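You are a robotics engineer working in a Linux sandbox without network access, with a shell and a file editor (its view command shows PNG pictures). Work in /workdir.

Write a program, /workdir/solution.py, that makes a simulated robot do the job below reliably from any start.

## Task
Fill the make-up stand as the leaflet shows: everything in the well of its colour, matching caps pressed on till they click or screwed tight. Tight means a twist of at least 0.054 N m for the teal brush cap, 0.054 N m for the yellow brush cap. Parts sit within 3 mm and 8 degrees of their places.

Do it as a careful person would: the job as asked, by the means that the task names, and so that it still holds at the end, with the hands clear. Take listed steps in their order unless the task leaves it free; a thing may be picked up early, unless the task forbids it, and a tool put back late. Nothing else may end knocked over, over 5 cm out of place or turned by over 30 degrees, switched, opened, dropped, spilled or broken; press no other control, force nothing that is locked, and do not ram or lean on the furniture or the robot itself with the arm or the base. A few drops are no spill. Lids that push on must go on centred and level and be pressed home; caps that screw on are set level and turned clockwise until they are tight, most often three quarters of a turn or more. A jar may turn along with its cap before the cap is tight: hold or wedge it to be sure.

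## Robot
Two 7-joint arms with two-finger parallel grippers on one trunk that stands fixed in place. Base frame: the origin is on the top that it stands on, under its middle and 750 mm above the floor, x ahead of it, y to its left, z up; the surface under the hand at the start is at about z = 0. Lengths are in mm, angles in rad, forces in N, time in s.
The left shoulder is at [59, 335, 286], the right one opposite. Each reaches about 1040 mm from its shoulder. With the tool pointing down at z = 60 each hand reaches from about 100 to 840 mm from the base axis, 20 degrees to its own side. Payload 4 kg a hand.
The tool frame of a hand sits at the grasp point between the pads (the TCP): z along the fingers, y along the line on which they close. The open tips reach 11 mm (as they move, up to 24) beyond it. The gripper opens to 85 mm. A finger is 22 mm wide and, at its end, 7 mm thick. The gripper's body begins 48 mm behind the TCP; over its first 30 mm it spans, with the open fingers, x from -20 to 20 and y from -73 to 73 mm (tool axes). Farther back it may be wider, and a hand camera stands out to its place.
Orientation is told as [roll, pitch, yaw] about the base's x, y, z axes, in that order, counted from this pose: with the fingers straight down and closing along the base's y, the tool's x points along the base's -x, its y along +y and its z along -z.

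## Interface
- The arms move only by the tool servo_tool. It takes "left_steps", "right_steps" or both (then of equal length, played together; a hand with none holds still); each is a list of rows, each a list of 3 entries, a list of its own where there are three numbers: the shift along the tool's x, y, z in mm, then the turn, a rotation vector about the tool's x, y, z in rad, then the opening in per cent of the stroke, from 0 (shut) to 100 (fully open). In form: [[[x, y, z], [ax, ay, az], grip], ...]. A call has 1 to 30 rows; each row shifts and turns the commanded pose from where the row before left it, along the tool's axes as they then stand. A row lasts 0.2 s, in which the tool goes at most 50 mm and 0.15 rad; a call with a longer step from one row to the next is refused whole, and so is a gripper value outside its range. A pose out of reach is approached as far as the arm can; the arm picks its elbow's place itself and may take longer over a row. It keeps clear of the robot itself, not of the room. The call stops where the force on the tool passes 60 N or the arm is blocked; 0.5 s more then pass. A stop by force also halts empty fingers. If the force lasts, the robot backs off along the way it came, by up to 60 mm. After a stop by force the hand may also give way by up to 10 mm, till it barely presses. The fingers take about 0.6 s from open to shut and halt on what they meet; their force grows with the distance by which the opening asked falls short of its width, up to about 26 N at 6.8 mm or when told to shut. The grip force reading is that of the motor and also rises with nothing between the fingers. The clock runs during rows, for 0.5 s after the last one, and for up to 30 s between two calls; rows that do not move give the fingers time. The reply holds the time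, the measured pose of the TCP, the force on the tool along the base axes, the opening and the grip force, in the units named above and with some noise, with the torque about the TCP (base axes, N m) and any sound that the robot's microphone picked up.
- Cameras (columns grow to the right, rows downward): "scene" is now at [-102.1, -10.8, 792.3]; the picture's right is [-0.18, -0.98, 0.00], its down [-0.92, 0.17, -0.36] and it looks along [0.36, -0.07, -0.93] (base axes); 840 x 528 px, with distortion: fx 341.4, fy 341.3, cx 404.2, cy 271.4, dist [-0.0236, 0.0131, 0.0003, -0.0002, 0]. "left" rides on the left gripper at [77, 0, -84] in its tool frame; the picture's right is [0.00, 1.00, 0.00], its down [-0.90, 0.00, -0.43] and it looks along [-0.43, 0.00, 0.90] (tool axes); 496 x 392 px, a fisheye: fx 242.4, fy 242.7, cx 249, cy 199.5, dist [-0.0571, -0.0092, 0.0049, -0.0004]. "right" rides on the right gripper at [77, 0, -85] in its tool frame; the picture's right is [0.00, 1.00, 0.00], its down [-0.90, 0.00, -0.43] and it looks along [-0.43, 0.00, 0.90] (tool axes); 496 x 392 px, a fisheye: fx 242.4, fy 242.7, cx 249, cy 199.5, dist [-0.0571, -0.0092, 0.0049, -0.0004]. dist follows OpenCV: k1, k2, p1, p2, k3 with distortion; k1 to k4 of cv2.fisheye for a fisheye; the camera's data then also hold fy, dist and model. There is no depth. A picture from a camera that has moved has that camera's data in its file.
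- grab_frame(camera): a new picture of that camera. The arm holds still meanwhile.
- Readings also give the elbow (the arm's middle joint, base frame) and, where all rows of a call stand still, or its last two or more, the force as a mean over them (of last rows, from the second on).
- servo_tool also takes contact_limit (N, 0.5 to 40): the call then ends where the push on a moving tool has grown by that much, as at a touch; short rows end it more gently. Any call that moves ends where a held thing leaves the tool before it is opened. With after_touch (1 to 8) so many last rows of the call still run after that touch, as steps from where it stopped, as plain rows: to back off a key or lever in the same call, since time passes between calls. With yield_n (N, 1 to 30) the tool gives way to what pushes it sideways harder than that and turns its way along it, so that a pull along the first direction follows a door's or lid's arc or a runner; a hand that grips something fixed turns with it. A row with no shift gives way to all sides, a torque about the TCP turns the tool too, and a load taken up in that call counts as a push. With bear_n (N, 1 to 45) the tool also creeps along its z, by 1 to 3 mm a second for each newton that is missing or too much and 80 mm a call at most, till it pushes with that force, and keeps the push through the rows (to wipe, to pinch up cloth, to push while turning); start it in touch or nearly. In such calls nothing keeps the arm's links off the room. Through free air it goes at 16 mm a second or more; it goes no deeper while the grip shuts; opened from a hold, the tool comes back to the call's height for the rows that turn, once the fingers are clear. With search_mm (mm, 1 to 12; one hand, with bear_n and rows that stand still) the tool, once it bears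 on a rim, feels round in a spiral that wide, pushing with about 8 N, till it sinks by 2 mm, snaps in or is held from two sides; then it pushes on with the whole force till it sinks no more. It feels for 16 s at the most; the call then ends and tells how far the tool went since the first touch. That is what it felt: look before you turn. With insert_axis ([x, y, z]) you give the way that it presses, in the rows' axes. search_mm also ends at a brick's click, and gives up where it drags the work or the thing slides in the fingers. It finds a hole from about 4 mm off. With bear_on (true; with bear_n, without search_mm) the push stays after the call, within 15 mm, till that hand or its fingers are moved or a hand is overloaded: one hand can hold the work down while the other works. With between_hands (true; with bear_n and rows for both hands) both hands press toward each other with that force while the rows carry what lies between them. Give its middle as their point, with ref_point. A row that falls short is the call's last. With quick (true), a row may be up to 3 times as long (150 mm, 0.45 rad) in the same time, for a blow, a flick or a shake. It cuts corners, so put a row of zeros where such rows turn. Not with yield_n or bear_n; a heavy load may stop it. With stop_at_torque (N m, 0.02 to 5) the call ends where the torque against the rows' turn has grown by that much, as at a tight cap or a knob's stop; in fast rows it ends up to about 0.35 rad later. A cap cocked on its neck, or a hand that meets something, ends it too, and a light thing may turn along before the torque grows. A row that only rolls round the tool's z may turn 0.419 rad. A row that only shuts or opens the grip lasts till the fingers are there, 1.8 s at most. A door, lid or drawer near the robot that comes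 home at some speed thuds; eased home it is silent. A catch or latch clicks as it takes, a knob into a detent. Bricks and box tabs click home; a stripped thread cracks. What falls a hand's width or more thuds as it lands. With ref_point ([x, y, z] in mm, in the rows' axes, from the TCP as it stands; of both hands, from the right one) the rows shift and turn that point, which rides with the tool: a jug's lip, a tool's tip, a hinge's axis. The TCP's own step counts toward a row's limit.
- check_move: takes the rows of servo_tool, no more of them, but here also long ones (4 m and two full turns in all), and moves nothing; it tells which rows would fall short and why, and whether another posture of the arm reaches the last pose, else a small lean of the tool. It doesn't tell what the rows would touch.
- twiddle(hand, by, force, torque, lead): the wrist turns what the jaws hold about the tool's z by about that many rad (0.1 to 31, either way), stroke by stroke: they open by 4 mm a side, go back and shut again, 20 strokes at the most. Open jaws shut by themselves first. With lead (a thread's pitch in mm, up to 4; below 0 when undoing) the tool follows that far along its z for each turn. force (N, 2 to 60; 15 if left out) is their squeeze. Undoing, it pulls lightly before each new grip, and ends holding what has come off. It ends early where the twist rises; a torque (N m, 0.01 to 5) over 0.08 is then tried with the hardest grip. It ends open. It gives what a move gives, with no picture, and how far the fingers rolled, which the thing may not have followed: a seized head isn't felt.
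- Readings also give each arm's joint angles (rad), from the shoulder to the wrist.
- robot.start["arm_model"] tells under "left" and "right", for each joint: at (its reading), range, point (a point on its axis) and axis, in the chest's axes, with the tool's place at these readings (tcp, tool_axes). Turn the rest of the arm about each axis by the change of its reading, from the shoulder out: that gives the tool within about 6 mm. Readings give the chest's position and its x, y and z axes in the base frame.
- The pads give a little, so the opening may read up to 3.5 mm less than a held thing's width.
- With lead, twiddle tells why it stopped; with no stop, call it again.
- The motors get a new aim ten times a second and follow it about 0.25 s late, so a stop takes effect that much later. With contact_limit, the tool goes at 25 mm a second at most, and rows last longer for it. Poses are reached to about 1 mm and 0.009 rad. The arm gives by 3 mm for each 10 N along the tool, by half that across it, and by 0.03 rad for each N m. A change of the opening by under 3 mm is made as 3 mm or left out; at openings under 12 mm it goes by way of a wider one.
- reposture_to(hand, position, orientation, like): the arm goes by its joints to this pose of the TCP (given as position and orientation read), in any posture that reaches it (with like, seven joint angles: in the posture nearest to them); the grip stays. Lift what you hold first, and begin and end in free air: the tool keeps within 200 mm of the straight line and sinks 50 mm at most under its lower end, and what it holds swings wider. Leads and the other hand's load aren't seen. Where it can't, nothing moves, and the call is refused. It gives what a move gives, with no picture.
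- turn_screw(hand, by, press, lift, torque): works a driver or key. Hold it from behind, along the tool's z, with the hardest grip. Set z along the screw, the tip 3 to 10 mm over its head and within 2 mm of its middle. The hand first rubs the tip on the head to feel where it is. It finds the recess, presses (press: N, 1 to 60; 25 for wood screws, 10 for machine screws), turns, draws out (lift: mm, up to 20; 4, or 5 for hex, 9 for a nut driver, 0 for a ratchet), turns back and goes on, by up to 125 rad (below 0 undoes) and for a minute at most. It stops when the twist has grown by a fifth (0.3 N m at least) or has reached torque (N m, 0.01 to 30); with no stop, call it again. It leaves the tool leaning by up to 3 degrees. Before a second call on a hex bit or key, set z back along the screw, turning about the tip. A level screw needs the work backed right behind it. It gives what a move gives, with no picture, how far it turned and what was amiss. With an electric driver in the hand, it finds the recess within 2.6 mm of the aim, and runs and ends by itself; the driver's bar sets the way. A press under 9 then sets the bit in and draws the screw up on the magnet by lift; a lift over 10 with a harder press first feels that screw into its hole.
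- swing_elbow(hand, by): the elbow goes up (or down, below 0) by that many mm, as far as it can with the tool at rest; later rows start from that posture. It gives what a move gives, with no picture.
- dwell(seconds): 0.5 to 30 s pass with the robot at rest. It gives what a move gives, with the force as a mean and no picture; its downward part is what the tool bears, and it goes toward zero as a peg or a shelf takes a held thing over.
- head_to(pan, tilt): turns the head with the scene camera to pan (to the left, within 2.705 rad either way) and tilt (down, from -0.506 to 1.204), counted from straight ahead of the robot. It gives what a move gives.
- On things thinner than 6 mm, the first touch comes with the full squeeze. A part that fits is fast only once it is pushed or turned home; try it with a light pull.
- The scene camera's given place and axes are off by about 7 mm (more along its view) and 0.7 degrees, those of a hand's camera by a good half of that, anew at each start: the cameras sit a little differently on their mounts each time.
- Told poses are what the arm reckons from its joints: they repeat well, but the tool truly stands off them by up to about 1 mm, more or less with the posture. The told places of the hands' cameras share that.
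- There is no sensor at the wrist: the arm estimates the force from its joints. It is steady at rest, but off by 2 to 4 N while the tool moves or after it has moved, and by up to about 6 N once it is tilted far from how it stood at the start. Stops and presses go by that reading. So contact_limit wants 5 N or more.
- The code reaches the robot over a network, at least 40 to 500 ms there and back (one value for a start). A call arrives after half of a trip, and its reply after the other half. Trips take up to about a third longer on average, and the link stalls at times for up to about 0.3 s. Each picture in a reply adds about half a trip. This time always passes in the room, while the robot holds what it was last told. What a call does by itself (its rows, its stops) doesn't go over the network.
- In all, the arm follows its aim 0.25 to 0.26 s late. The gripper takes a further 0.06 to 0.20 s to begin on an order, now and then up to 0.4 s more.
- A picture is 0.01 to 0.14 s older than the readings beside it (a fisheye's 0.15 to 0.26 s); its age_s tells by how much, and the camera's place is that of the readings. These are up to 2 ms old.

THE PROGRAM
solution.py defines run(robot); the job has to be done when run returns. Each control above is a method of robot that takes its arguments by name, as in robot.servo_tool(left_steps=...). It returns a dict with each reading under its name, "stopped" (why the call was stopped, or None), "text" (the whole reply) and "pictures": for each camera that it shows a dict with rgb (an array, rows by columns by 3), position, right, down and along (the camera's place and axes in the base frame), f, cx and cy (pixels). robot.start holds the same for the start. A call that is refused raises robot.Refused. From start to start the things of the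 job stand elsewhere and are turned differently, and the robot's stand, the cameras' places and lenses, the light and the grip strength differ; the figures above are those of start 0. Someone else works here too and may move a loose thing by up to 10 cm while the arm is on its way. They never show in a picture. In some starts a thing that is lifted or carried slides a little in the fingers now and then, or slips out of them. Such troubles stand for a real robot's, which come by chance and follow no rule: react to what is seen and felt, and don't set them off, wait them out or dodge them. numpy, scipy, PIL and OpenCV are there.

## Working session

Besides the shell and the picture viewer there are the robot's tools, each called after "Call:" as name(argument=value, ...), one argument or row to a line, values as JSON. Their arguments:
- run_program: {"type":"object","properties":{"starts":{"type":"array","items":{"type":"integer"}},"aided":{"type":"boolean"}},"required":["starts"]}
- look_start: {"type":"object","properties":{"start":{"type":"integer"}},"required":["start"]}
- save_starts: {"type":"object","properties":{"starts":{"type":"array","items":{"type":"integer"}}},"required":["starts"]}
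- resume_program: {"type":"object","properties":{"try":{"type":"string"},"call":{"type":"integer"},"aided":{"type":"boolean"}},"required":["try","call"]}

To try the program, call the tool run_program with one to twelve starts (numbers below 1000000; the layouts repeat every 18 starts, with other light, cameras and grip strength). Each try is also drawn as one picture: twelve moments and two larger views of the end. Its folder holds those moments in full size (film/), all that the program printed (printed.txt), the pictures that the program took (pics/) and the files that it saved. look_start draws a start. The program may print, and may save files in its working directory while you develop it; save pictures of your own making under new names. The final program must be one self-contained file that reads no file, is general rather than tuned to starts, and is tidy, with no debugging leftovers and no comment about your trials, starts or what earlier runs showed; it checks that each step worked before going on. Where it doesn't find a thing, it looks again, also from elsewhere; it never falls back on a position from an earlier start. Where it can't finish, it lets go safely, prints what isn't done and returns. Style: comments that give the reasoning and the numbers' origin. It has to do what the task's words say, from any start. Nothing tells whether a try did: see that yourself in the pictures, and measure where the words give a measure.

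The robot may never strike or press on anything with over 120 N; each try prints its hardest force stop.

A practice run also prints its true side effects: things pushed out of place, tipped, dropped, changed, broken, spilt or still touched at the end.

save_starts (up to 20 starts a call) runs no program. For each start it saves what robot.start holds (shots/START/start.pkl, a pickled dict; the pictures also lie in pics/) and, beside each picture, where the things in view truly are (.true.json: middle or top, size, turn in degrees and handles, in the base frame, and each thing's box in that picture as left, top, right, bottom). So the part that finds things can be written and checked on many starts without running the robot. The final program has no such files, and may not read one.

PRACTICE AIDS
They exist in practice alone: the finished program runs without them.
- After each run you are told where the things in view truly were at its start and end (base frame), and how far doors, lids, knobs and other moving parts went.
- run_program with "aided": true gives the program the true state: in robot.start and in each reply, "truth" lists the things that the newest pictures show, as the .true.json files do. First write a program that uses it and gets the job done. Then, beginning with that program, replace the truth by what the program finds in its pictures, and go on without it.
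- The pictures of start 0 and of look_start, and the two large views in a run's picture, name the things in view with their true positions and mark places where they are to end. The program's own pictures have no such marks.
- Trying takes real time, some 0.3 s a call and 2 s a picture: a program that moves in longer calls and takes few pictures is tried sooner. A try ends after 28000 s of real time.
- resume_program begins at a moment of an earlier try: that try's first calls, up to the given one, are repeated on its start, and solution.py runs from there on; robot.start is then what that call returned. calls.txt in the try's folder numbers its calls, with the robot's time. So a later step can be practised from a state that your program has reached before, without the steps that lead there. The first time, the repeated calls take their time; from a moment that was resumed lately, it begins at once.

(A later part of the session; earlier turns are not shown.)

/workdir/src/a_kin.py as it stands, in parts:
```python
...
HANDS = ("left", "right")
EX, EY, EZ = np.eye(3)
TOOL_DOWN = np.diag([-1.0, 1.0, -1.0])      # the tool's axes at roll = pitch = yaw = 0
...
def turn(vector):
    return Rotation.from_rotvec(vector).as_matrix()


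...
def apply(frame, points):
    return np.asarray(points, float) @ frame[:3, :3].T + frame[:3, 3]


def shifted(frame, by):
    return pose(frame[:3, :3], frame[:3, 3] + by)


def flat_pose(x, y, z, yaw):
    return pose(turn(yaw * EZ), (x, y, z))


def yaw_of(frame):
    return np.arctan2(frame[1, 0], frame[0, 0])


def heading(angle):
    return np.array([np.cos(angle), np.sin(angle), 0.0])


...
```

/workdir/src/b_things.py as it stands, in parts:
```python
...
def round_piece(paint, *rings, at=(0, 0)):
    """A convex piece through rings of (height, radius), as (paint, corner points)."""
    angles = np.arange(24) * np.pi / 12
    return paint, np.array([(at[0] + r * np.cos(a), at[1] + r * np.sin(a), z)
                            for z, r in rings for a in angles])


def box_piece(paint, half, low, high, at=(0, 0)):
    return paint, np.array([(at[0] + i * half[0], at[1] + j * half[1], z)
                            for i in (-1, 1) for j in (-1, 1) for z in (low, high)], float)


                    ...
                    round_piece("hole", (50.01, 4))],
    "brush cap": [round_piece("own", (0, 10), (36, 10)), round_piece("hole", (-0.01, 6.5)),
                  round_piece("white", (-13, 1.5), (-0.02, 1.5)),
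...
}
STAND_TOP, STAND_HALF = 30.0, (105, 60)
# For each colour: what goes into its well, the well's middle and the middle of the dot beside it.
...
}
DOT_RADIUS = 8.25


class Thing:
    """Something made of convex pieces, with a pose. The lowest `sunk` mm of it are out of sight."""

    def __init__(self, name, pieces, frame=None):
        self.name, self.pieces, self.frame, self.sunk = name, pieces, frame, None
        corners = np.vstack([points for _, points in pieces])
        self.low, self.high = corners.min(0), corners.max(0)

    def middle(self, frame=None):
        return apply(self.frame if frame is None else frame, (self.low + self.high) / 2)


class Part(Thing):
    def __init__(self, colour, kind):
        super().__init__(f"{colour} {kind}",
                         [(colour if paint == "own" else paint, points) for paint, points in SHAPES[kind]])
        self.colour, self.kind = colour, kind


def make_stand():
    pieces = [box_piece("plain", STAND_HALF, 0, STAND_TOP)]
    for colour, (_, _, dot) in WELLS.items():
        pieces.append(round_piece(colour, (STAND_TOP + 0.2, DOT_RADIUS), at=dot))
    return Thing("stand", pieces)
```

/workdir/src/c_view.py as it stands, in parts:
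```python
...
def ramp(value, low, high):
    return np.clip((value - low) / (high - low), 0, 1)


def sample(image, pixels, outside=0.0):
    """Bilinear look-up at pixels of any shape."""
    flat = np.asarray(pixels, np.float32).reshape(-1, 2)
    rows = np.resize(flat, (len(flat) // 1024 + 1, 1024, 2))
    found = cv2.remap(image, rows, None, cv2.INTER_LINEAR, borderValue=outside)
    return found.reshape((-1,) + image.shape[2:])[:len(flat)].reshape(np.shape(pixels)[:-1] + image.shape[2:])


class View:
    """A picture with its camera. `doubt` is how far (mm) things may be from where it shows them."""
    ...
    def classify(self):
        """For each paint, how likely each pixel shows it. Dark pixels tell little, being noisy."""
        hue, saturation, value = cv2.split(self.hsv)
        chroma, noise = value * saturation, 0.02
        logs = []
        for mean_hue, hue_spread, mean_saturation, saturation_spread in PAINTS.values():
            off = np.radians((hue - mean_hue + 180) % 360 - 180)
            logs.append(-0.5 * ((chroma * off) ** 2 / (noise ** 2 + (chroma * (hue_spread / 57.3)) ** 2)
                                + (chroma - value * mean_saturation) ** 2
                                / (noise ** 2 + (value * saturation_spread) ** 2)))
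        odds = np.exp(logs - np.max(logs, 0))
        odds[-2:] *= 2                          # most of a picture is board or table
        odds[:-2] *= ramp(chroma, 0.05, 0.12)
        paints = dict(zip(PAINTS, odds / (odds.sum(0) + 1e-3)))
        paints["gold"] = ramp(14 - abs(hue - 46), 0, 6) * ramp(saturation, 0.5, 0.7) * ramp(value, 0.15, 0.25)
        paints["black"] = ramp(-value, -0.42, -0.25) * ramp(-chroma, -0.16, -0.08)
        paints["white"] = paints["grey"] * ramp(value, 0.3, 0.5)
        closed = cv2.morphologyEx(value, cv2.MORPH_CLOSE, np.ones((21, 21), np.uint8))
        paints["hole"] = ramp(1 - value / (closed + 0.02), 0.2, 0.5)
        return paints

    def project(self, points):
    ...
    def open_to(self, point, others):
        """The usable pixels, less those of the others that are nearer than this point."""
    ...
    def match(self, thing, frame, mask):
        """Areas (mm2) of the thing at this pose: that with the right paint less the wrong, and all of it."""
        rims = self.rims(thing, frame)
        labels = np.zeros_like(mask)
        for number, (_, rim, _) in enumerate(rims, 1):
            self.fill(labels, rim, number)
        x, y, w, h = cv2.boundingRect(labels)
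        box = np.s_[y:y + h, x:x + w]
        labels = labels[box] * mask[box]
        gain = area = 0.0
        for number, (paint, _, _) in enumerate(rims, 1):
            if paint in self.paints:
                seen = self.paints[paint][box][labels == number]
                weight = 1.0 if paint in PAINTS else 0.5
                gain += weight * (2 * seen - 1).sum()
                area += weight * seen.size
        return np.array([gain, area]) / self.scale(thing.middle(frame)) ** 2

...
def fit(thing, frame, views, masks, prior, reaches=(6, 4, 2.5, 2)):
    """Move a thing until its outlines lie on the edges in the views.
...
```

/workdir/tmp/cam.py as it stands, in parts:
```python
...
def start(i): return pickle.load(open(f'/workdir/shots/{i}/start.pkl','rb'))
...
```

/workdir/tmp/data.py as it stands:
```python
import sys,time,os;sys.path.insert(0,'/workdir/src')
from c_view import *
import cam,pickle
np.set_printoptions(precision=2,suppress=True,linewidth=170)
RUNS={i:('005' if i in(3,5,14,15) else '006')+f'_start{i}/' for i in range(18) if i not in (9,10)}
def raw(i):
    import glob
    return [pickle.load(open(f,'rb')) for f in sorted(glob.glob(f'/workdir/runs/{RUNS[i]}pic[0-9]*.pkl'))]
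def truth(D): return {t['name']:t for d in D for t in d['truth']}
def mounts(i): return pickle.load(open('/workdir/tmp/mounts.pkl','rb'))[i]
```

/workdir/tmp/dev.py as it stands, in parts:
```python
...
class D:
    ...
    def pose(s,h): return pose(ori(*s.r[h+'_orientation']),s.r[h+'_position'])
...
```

View /workdir/tmp/m.png

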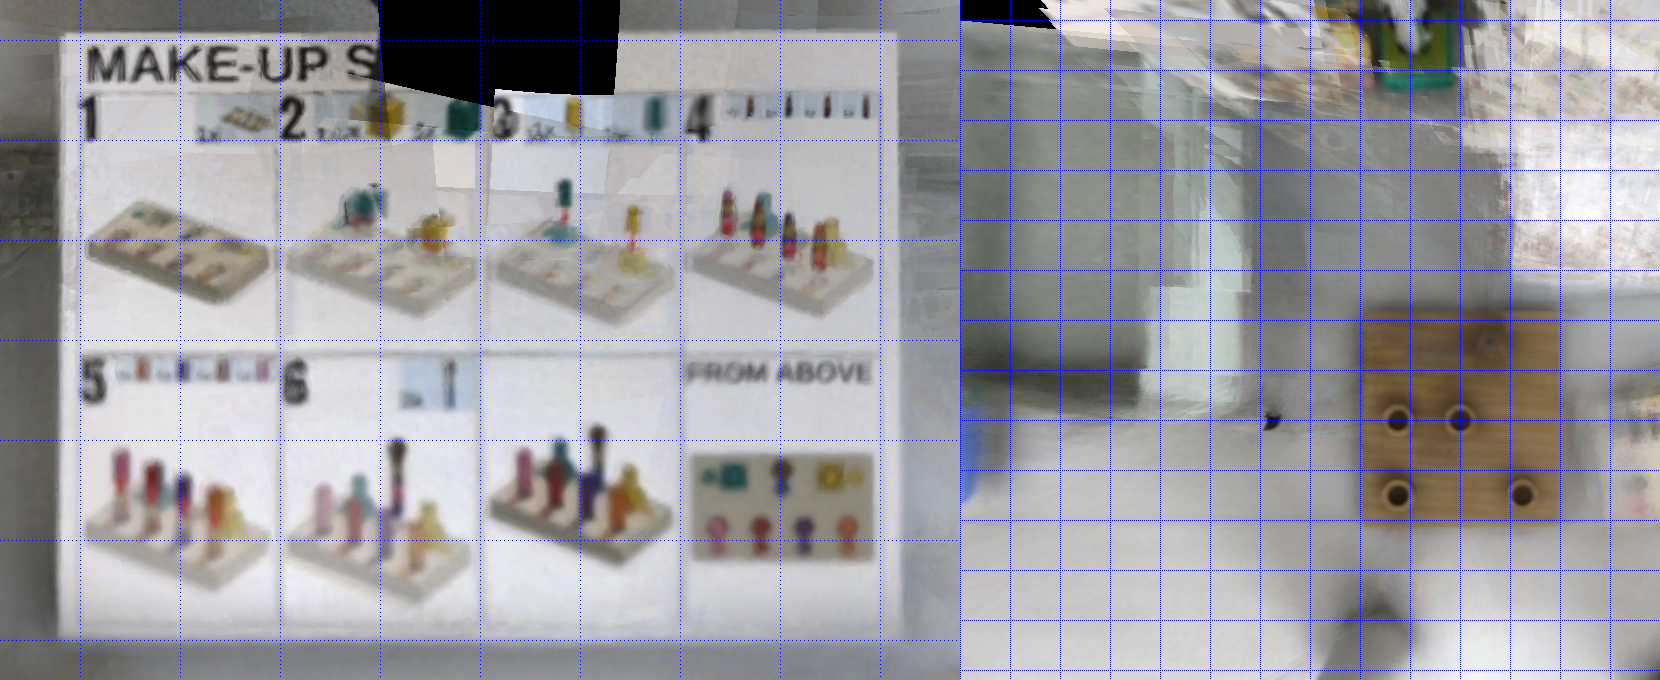

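```bash
cd /workdir/src; python3 - <<'E'
s=open('b_things.py').read()
s=s.replace('''        self.colour, self.kind = colour, kind
''','''        self.colour, self.kind = colour, kind
        self.square = kind == "nail polish"
        body = next(points for paint, points in self.pieces if paint == colour)
        self.core, self.radius = body.mean(0), body[:, 0].max()     # of its thick, coloured piece

    def standing(self, x, y, floor, yaw=0.0):
        return flat_pose(x, y, floor, yaw)

    def lying(self, x, y, floor, yaw):
        """Its pose on its side, with the core over (x, y) and the top toward yaw."""
        axes = turn(yaw * EZ) @ turn((np.pi / 2 + LYING_SLOPE.get(self.kind, 0)) * EY)
        return pose(axes, (x, y, floor + self.radius) - axes @ self.core)
''')
s=s.replace('''STAND_TOP, STAND_HALF''','''LYING_SLOPE = {"brush cap": 0.03, "blusher brush": -0.05}        # rad by which a lying part's top end dips
STAND_TOP, STAND_HALF''',1)
s=s.replace('''round_piece("own", (0, 10), (36, 10))''','''round_piece("own", (0, 10), (36, 9))''')
s=s.replace('''DOT_RADIUS = 8.25
''','''DOT_RADIUS = 8.25
BOARD_TOP, BOARD_HALF = 8.0, (110, 100)
# The sockets and pegs on each hand's board: x, y, radius, top.
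FITTINGS = {
    "left": [(0, 62, 15, 18), (0, 0, 15, 18), (-75, 62, 15, 18), (-75, -62, 15, 18), (75, -30, 14, 32)],
    "right": [(34.5, 62, 13, 34), (-55.5, 0, 13, 34), (34.5, 0, 6.5, 16), (34.5, -62, 6.5, 16),
              (-55.5, 62, 6.5, 16), (-55.5, -62, 6.5, 16)],
}
LEAFLET_HALF, LEAFLET_HEIGHT, LEAFLET_SLOPE = 210, 302, np.radians(62)      # an A3 card that leans back
''')
s+='''

def finger_tip(width):
    """How far the tips reach beyond the TCP: the fingers swing on links of 57.5 mm."""
    return np.sqrt(57.5 ** 2 - (width / 2 - 5.7) ** 2) - 33


def hand_blocks(width):
    """The gripper as tapered blocks in the tool frame: (spacing of test points, 2 x 2 x 2 corners)."""
    def block(spacing, *ends):      # an end is (half width in x, y from, y to, z)
        return spacing, np.array([[[(x, y, z) for x in (-half, half)] for y in (a, b)] for half, a, b, z in ends])

    pad, tip = width / 2, finger_tip(width)
    finger = [block(4, (11, pad, pad + 7.5, tip), (11, pad, pad + 7.5, tip - 37.5)),
              block(8, (7, pad + 7, pad + 13, tip - 6), (13.5, pad + 2, pad + 31, tip - 50)),
              block(12, (19.5, pad + 2, pad + 13, tip - 40), (19.5, 7, 21, -77)),
              block(12, (11, pad + 19, pad + 31, tip - 48), (11, 52, 66, -62 - 0.3 * width))]
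    palm = block(12, (16, -22, 22, -48), (20, -50, 50, -95))
    return finger + [(spacing, corners * (1, -1, 1)) for spacing, corners in finger] + [palm]


def make_hand(frame, width):
    return Thing("hand", [("plain", corners.reshape(8, 3)) for _, corners in hand_blocks(width)], frame)
'''
open('b_things.py','w').write(s)
s=open('c_view.py').read()
s=s.replace('''                gain += weight * (2 * seen - 1).sum()
''','''                gain += weight * (2 * seen - (2 if paint == "white" else 1)).sum()  # the table is white too
''')
s=s.replace('''        return paints
''','''        darkest = value * (1 - saturation)
        paints["ink"] = ramp(1 - darkest / (cv2.dilate(darkest, np.ones((15, 15), np.uint8)) + 0.05), 0.1, 0.6)
        paints["dark"] = ramp(-value, -0.6, -0.4) * ramp(-chroma, -0.16, -0.1)
        return paints
''')
open('c_view.py','w').write(s)
E
cat > d_find.py <<'E'
from c_view import *
# ---------------------------------------------------------------------------------------------
# Finding things
# ---------------------------------------------------------------------------------------------

CELL = 3.0
TABLE = np.stack(np.meshgrid(np.arange(0, 760, CELL), np.arange(-720, 800, CELL), 0.0, indexing="ij"), -1)[:, :, 0]


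def likeness(views, masks, paint, points):
    """How much these points look like this paint, on average in the views that show them."""
    total = count = 0
    for view, mask in zip(views, masks):
        pixels = view.project(points)
        shown = sample(mask, pixels)
        total, count = total + shown * sample(view.paints[paint], pixels), count + shown
    return total / np.maximum(count, 1)


def on_map(image, points):
    """Look points up in a map of the table."""
    cells = (np.asarray(points)[..., :2] - TABLE[0, 0, :2]) / CELL
    return sample(image, np.clip(cells, 0, np.array(image.shape) - 1)[..., ::-1])


def locate(views, marks, yaws, where=True):
    """The flat pose at which marks of (paint, point, weight) fit the views best, and how well (up to 1)."""
    maps = {}
    for paint, point, _ in marks:
        if (paint, point[2]) not in maps:
            seen = likeness(views, [view.usable for view in views], paint, TABLE + point[2] * EZ)
            maps[paint, point[2]] = cv2.blur(seen.astype(np.float32), (3, 3))
    best, frame = -np.inf, None
    for yaw in yaws:
        total = 0
        for paint, point, weight in marks:
            cells = np.rint(turn(yaw * EZ) @ point / CELL).astype(int)
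            total = total + weight * np.roll(maps[paint, point[2]], -cells[:2], (0, 1))
        _, score, _, (j, i) = cv2.minMaxLoc(np.where(where, total, -99))
        if score > best:
            best, frame = score, flat_pose(*TABLE[i, j], yaw)
    return frame, best / sum(max(weight, 0) for _, _, weight in marks)


def find_board(views, hand):
    """The wooden board on this hand's side, or None."""
    edge = [(i * BOARD_HALF[0], j * BOARD_HALF[1]) for i in (-1, -0.5, 0, 0.5, 1) for j in (-1, -0.5, 0, 0.5, 1)
            if max(abs(i), abs(j)) == 1]
    marks = [("wood", (x * size, y * size, BOARD_TOP), weight)
             for x, y in edge for size, weight in ((0.5, 0.5), (0.95, 1), (1.05, -1))]
    side = TABLE[..., 1] > 0 if hand == "left" else TABLE[..., 1] < 0
    frame, score = locate(views, marks, np.radians(np.arange(-30, 31, 3)), side)
    if score < 0.35:
        return None
    board = Thing(hand + " board", [box_piece("wood", BOARD_HALF, 0, BOARD_TOP)])
    board.frame = level(fit(board, frame, views, [view.usable for view in views], level_prior(0)))
    return board


def find_leaflet(views):
    """The pose of the middle of the leaflet's foot (x away from the robot), by its print; or None."""
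    printed = [(193, 128), (92, 128), (-120, 134), (-180, 134), (179, 82), (163, 82), (148, 70), (132, 70),
               (42, 92), (42, 70), (-22, 82), (-39, 82), (-59, 92), (-57, 70), (-72, 70), (-20, 60), (-45, 50),
               (-80, 55), (-125, 82), (-151, 82), (-175, 82), (-118, 55), (-141, 55), (-162, 55), (-184, 55)]
    blank = [(u, 15) for u in (185, 90, -10, -60, -110, -150, -190)] + \
            [(u, 110) for u in (160, 120, 65, 10, -20, -85, -120, -150, -185)] + \
            [(u, 92) for u in (110, 80, 15, -92)] + [(-30, 128), (-70, 128), (-15, 35), (-95, 35)]
    cos, sin = np.cos(LEAFLET_SLOPE), np.sin(LEAFLET_SLOPE)
    marks = [("ink", (up * cos, left, up * sin + 2), weight)
             for points, weight in ((printed, 1), (blank, -1)) for left, up in points]
    frame, score = locate(views, marks, np.radians(np.arange(-30, 31, 1.5)))
    return frame if score > 0.3 else None


def find_trolley(views, board):
    """The pose of the trolley's castor nearest to the robot's middle, or None. It stands beyond the left board."""
    marks = [("hole", (0, 0, 14), 1), ("black", (0, 0, 14), 1), ("black", (0, 186, 14), 1)]
    for angle in np.arange(6) * np.pi / 3:
        marks += [("black", (*8 * heading(angle)[:2], 14), 0.5), ("black", (*36 * heading(angle)[:2], 14), -1)]
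    ahead, left, _ = np.moveaxis(TABLE - board.frame[:3, 3], -1, 0)
    frame, score = locate(views, marks, [0.0], (abs(ahead) < 150) & (left > 120) & (left < 330))
    return frame if score > 0.25 else None


def find_cloth(views):
    """A map of the distance (mm, below 0 inside) to large dark areas: heaped cloth, and where the table ends."""
    light = np.zeros(TABLE.shape[:2], bool)
    for view in views:
        pixels = view.project(TABLE + 10 * EZ)
        light |= (sample(view.usable, pixels) > 0) & (sample(view.paints["dark"], pixels) < 0.5)
    dark = cv2.morphologyEx((~light).astype(np.uint8), cv2.MORPH_CLOSE, np.ones((3, 3), np.uint8))
    dark = cv2.morphologyEx(dark, cv2.MORPH_OPEN, cv2.getStructuringElement(cv2.MORPH_ELLIPSE, (15, 15)))
    dark = cv2.morphologyEx(dark, cv2.MORPH_CLOSE, np.ones((15, 15), np.uint8))
    return CELL * (cv2.distanceTransform(1 - dark, cv2.DIST_L2, 5) - cv2.distanceTransform(dark, cv2.DIST_L2, 5))


def level(frame):
    return flat_pose(*frame[:3, 3], yaw_of(frame))


def level_prior(floor):
    return lambda frame: np.array([(frame[2, 3] - floor) / 0.5, frame[0, 2] / 0.002, frame[1, 2] / 0.002])


def resting_prior(part, frame):
    """Holds a part at the height and slope that it has in this pose."""
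    height = apply(frame, part.core)[2]

    def prior(trial):
        slope = (trial[2, :3] - frame[2, :3]) / 0.004
        return np.append(slope, (apply(trial, part.core)[2] - height) / 0.5)
    return prior


def match(part, frame, views, masks):
    """The area (mm2 a view) that speaks for this pose, and its share of the part's area."""
    gain, area = np.sum([view.match(part, frame, mask) for view, mask in zip(views, masks)], 0)
    return gain / len(views), gain / max(area, 150)


def search_part(part, views, others, floor_at, where):
    """Poses of a part anywhere on the table as (gain, share, pose), the best first."""
    twins = [other for other in others if getattr(other, "colour", None) == part.colour]
    clear = [view.open_to(None, twins) for view in views]
    seeds = np.zeros(TABLE.shape[:2], np.uint8)
    for height in (part.radius + 4, part.core[2] + 8):
        seeds[where] |= likeness(views, clear, part.colour, TABLE[where] + height * EZ) > 0.45
    count, labels = cv2.connectedComponents(seeds)

    # Points just inside the part must show its paints from every side.
    probes = [(paint, points.mean(0) + 0.8 * (points[::1 if len(points) == 8 else 4] - points.mean(0)))
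              for paint, points in part.pieces if paint in (part.colour, "gold", "black")]
    lying = [part.lying(0, 0, 0, yaw) for yaw in np.radians(np.arange(0, 360, 15))]
    standing = [part.standing(0, 0, 0, yaw) for yaw in np.radians(np.arange(0, 90 if part.square else 1, 15))]
    guesses = []
    for label in range(1, count):
        places = TABLE[labels == label]
        if len(places) < 8:
            continue
        places[:, 2] = floor_at(places)
        bases = lying + (standing if part.low[2] > -1 else [])
        scores = np.array([np.mean(np.hstack([likeness(views, clear, paint, places[:, None] + apply(base, points))
                                              for paint, points in probes]), 1) for base in bases])
        best = scores.max(1)
        first = np.argmax(best[:24])
        for group in [(first + k + np.arange(-2, 3)) % 24 for k in (0, 6, 12, 18)] + [np.arange(24, len(bases))]:
            if len(group):
                k = group[np.argmax(best[group])]
                near_best = scores[k] > best[k] - 0.02
                guesses.append((best[k], shifted(bases[k], np.median(places[near_best], 0))))
    guesses.sort(key=lambda guess: -guess[0])

    found = []
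    for score, frame in guesses[:8]:
        if score > max(0.3, guesses[0][0] - 0.35):
            masks = [mask & view.open_to(part.middle(frame), others) for view, mask in zip(views, clear)]
            found.append(settle_fit(part, frame, views, masks, floor_at))
    return sorted(found, key=lambda item: -item[0])


def settle_fit(part, frame, views, masks, floor_at):
    """Fit a part as resting flat; as leaning on something only where the views clearly say so."""
    free = fit(part, frame, views, masks, resting_prior(part, frame), (6, 4))
    free = fit(part, free, views, masks, no_prior, (4, 3, 2))
    core = apply(free, part.core)
    if free[2, 2] > 0.7:
        floor = min((0.0, BOARD_TOP, floor_at(core)), key=lambda top: abs(free[2, 3] - top))
        flat = part.standing(*core[:2], floor, yaw_of(free))
    else:
        floor = min((0.0, BOARD_TOP, floor_at(core)), key=lambda top: abs(core[2] - part.radius - top))
        flat = part.lying(*core[:2], floor, np.arctan2(free[1, 2], free[0, 2]))
    flat = fit(part, flat, views, masks, resting_prior(part, flat), (3, 2))
    as_flat, as_free = match(part, flat, views, masks), match(part, free, views, masks)
    return (*as_free, free) if as_free[0] > 1.04 * as_flat[0] + 5 else (*as_flat, flat)
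E
cd ../tmp; cat >> data.py <<'E'
from d_find import *
def views(i,D=None):
    D=D or raw(i);M=mounts(i);V=[]
    for d in D:
        h=d['cam'];v=View(d['p'],M[h],.6);v.usable=v.open_to(None,[make_hand(d['tool'][h],d['r'][h+'_gripper_width'])]);v.tag=d['tag'];v.h=h;V.append(v)
    return V
def ori(r,p,y): return Rotation.from_euler('xyz',[r,p,y]).as_matrix()@TOOL_DOWN
def first(i):
    s=cam.start(i);V=[]
    H=[make_hand(pose(ori(*s[h+'_orientation']),s[h+'_position']),85) for h in HANDS]
    for c,p in s['pictures'].items():
        v=View(p,np.eye(4),6);v.usable=v.open_to(None,H);V.append(v)
    return V
E
cat > t10.py <<'E'
from data import *
for i in RUNS:
    D=raw(i);T=truth(D);b=np.array(T['blue blusher brush']['centre'])*(1,1,0)+(-75,30,0);lf=T['make-up stand leaflet']
    F=flat_pose(*lf['centre'][:2],0,np.radians(lf['yaw']+90))@pose(at=(-96,0,0))
    out=[]
    for V in (first(i),[v for v in views(i,D) if v.tag=='board']):
        t=time.time()
        e=lambda f,G: 'NONE' if f is None else '(%.0f %.0f %.0f)'%(*(f-G)[:2,3],np.degrees(yaw_of(f)-yaw_of(G)))
        L=find_board(V,'left');R=find_board(V,'right')
        out+=[e(L.frame,pose(at=b)),e(R.frame,pose(at=b-500*EY)),e(find_leaflet(V),F),e(find_trolley(V,L),pose(at=b+(0,192,0))),'%.1fs |'%(time.time()-t)]
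    print(i,*out)
E
python3 t10.py
```

```text
0 (-1 0 -0) (-4 -13 -0) (-1 -0 0) (-13 -6 0) 1.3s | (-0 1 0) (-1 -1 0) (2 -0 0) (38 15 0) 1.5s |
1 (-2 2 -0) (-2 -25 -9) (-0 5 0) (-13 5 0) 1.3s | (-1 1 -0) (0 -20 -9) (-0 -1 0) (2 38 0) 1.5s |
2 (-1 6 -0) (6 -4 -0) (1 3 0) (-4 -6 0) 1.4s | (0 1 -0) (-0 -0 -0) (1 0 0) (-7 -3 0) 1.9s |
3 (-8 8 0) (-4 -10 0) (4 -3 0) (-7 -7 0) 1.5s | (-0 -0 0) (-1 -2 -0) (1 -3 0) (-1 50 0) 2.2s |
4 (-1 -11 -0) (9 -9 -0) (-0 -8 -1) (-7 -9 0) 1.4s | (-1 1 -0) (-1 1 0) (-0 1 -1) (-19 -69 0) 2.0s |
5 (6 -1 0) (-5 -2 0) (1 -2 0) (-5 -11 0) 1.4s | (2 -0 0) (0 -1 -0) (4 -2 0) (55 4 0) 2.1s |
6 (-4 -5 -0) (2 -8 -0) (-2 -9 -1) (-4 -15 0) 1.4s | (-1 -0 0) (-0 -1 -0) (1 0 -1) (-7 51 0) 1.2s |
7 (-4 -1 0) (-3 -7 -0) (1 -5 -1) (-10 -3 0) 0.9s | (1 0 -0) (-1 -1 -0) (1 1 -1) (50 -18 0) 1.5s |
8 (-1 -1 -0) (-1 -20 -0) (5 -0 -1) (5 -5 0) 1.3s | (-0 1 0) (0 0 -0) (2 -0 0) (44 16 0) 1.8s |
11 (-4 -3 0) (1 -9 -0) (-2 -1 0) (-16 6 0) 1.2s | (1 1 -0) (-1 0 -0) (1 -1 0) (-49 -69 0) 2.0s |
12 (-2 -2 -0) (0 0 -0) (-2 1 0) (-13 0 0) 1.3s | (0 0 -0) (-0 -0 -0) (1 1 0) (5 36 0) 1.8s |
13 (0 2 -0) (0 -5 -5) (-0 1 -1) (-7 -9 0) 1.3s | (1 1 0) (0 5 -6) (-0 1 -1) (2 42 0) 1.3s |
14 (3 3 0) (3 -3 -0) (3 2 0) (-7 -3 0) 1.0s | (1 0 0) (1 -1 -0) (0 -1 0) (26 15 0) 1.3s |
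15 (-2 5 0) (-4 -4 0) (0 -9 1) (-5 -10 0) 1.5s | (0 0 -0) (-0 -1 -0) (0 -3 1) (28 26 0) 2.0s |
16 (-1 3 -0) (-5 1 3) (0 -2 0) (-4 -3 0) 1.4s | (-0 0 -0) (-1 3 3) (0 1 0) (53 -15 0) 2.0s |
17 (-3 0 -0) (-4 -13 -0) (-2 -1 1) (-7 -11 0) 1.5s | (1 1 -0) (-0 1 -0) (1 2 -0) (26 16 0) 2.1s |
```

```bash
cd /workdir; ls; wc -l src/* tmp/*.py; cat src/a_kin.py
```

```text
pics
runs
shots
solution.py
src
start0
tmp
  164 src/a_kin.py
  113 src/b_things.py
  279 src/c_view.py
  174 src/d_find.py
   26 tmp/base0.py
   30 tmp/cam.py
   23 tmp/data.py
   48 tmp/dev.py
   19 tmp/t1.py
   11 tmp/t10.py
   18 tmp/t2.py
   20 tmp/t3.py
   16 tmp/t4.py
   30 tmp/t5.py
   57 tmp/t6.py
   16 tmp/t7.py
   11 tmp/t8.py
   13 tmp/t9.py
 1068 total
import numpy as np
import cv2
from scipy.optimize import least_squares
from scipy.spatial.transform import Rotation

HANDS = ("left", "right")
EX, EY, EZ = np.eye(3)
TOOL_DOWN = np.diag([-1.0, 1.0, -1.0])      # the tool's axes at roll = pitch = yaw = 0


# ---------------------------------------------------------------------------------------------
# Geometry. A pose is a 4 x 4 matrix, in mm.
# ---------------------------------------------------------------------------------------------

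def norm(v):
    return np.linalg.norm(v, axis=-1)


def unit(v):
    v = np.asarray(v, float)
    return v / np.maximum(norm(v), 1e-9)[..., None]


def turn(vector):
    return Rotation.from_rotvec(vector).as_matrix()


def turn_of(matrix):
    return Rotation.from_matrix(matrix).as_rotvec()


def pose(axes=np.eye(3), at=(0, 0, 0)):
    result = np.eye(4)
    result[:3, :3], result[:3, 3] = axes, at
    return result


def inverse(frame):
    return pose(frame[:3, :3].T, -frame[:3, :3].T @ frame[:3, 3])


def apply(frame, points):
    return np.asarray(points, float) @ frame[:3, :3].T + frame[:3, 3]


def shifted(frame, by):
    return pose(frame[:3, :3], frame[:3, 3] + by)


def flat_pose(x, y, z, yaw):
    return pose(turn(yaw * EZ), (x, y, z))


def yaw_of(frame):
    return np.arctan2(frame[1, 0], frame[0, 0])


def heading(angle):
    return np.array([np.cos(angle), np.sin(angle), 0.0])


def axes_from(z, y):
    """Right-handed axes with this z and, as nearly as may be, this y."""
    z = unit(z)
    x = unit(np.cross(y, z))
    return np.column_stack([x, np.cross(z, x), z])


def angle_between(a, b):
    return np.arccos(np.clip(unit(a) @ unit(b), -1, 1))


def between(a, b, share):
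    """The pose that lies this share of the way from a to b."""
    twist = turn_of(a[:3, :3].T @ b[:3, :3])
    return pose(a[:3, :3] @ turn(share * twist), a[:3, 3] + share * (b[:3, 3] - a[:3, 3]))


def apart(a, b):
    """Distance (mm) and angle (rad) between two poses."""
    return norm(a[:3, 3] - b[:3, 3]), norm(turn_of(a[:3, :3].T @ b[:3, :3]))


# ---------------------------------------------------------------------------------------------
# The arms' kinematics, from robot.start["arm_model"]
# ---------------------------------------------------------------------------------------------

class Chain:
    def __init__(self, model, chest):
        self.at = np.array(model["at"])
        self.low, self.high = np.array(model["range"]).T
        self.points = apply(chest, model["point"])
        self.axes = unit(np.array(model["axis"]) @ chest[:3, :3].T)
        self.tool = chest @ pose(np.array(model["tool_axes"]).T, model["tcp"])
        # With all joints at zero the arm stands straight up and its axes are z, y, z, y, z, y, z:
        # a ball joint, a hinge and a ball joint, which can be solved in closed form.
        tool, points, axes = (v[0] for v in self.forward(np.zeros(7)))
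        self.signs = np.sign([axes[i, 1 if i % 2 else 2] for i in range(7)])
        self.shoulder = np.array([*points[0, :2], points[1, 2]])
        self.upper, self.fore, self.hand = np.diff([*points[1::2, 2], tool[2, 3]])
        self.tool_at_zero = tool[:3, :3]

    def forward(self, joints):
        """Tool poses, and points on and directions of all axes, for a batch of postures."""
        joints = np.atleast_2d(joints)
        frame = np.tile(np.eye(4), (len(joints), 1, 1))
        step = frame.copy()
        points, axes = [], []
        for i, (point, axis) in enumerate(zip(self.points, self.axes)):
            points.append(frame[:, :3, :3] @ point + frame[:, :3, 3])
            axes.append(frame[:, :3, :3] @ axis)
            step[:, :3, :3] = turn(np.outer(joints[:, i] - self.at[i], axis))
            step[:, :3, 3] = point - step[:, :3, :3] @ point
            frame = frame @ step
        return frame @ self.tool, np.stack(points, 1), np.stack(axes, 1)

    def jacobian(self, joints):
        """Tool poses and their derivatives by the joints (m and rad)."""
        tool, points, axes = self.forward(joints)
        linear = np.cross(axes, tool[:, None, :3, 3] - points) / 1000
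        return tool, np.concatenate([linear, axes], 2).transpose(0, 2, 1)

    def follow(self, joints, goal, rounds=3):
        """The postures that reach a near goal with the least turning, as the servo picks them."""
        joints = np.atleast_2d(joints).astype(float)
        for _ in range(rounds):
            tool, jac = self.jacobian(joints)
            error = np.hstack([(goal[:3, 3] - tool[:, :3, 3]) / 1000,
                               turn_of(goal[:3, :3] @ tool[:, :3, :3].transpose(0, 2, 1))])
            back = jac.transpose(0, 2, 1)
            joints += (back @ np.linalg.solve(jac @ back + 1e-5 * np.eye(6), error[..., None]))[..., 0]
        return joints

    def slack(self, joints):
        """How far (rad) the nearest joint is from its stop."""
        return np.minimum(joints - self.low, self.high - joints).min(-1)

    def postures(self, goal):
        """Postures for a tool pose, with the elbow up to 75 degrees to either side of straight up."""
        reach = goal[:3, 3] - self.hand * goal[:3, 2] - self.shoulder
        span = norm(reach)
        bend = (span ** 2 - self.upper ** 2 - self.fore ** 2) / (2 * self.upper * self.fore)
        if not np.cos(self.high[3]) < bend < 0.95:
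            return np.zeros((0, 7))
        ahead = reach / span
        side = unit(np.cross(EZ, ahead))
        swing = np.radians(np.arange(-75, 76, 15))[:, None]
        out = np.cos(swing) * np.cross(ahead, side) + np.sin(swing) * side
        along = (span ** 2 + self.upper ** 2 - self.fore ** 2) / (2 * span * self.upper)
        upper, hinge = along * ahead + np.sqrt(1 - along ** 2) * out, np.cross(out, ahead)
        shoulder = np.stack([np.cross(hinge, upper), hinge, upper], 2)
        elbow = np.arccos(bend)
        wrist = (shoulder @ turn(elbow * EY)).transpose(0, 2, 1) @ goal[:3, :3] @ self.tool_at_zero.T

        def ball(m):
            angles = np.column_stack([np.arctan2(m[:, 1, 2], m[:, 0, 2]),
                                      np.arccos(np.clip(m[:, 2, 2], -1, 1)),
                                      np.arctan2(m[:, 2, 1], -m[:, 2, 0])])
            return angles, angles * (1, -1, 1) + (np.pi, 0, np.pi)

        joints = np.vstack([np.column_stack([a, np.full(len(a), elbow), b])
                            for a in ball(shoulder) for b in ball(wrist)])
        joints = (joints * self.signs + np.pi) % (2 * np.pi) - np.pi
        return joints[self.slack(joints) > 0]
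```

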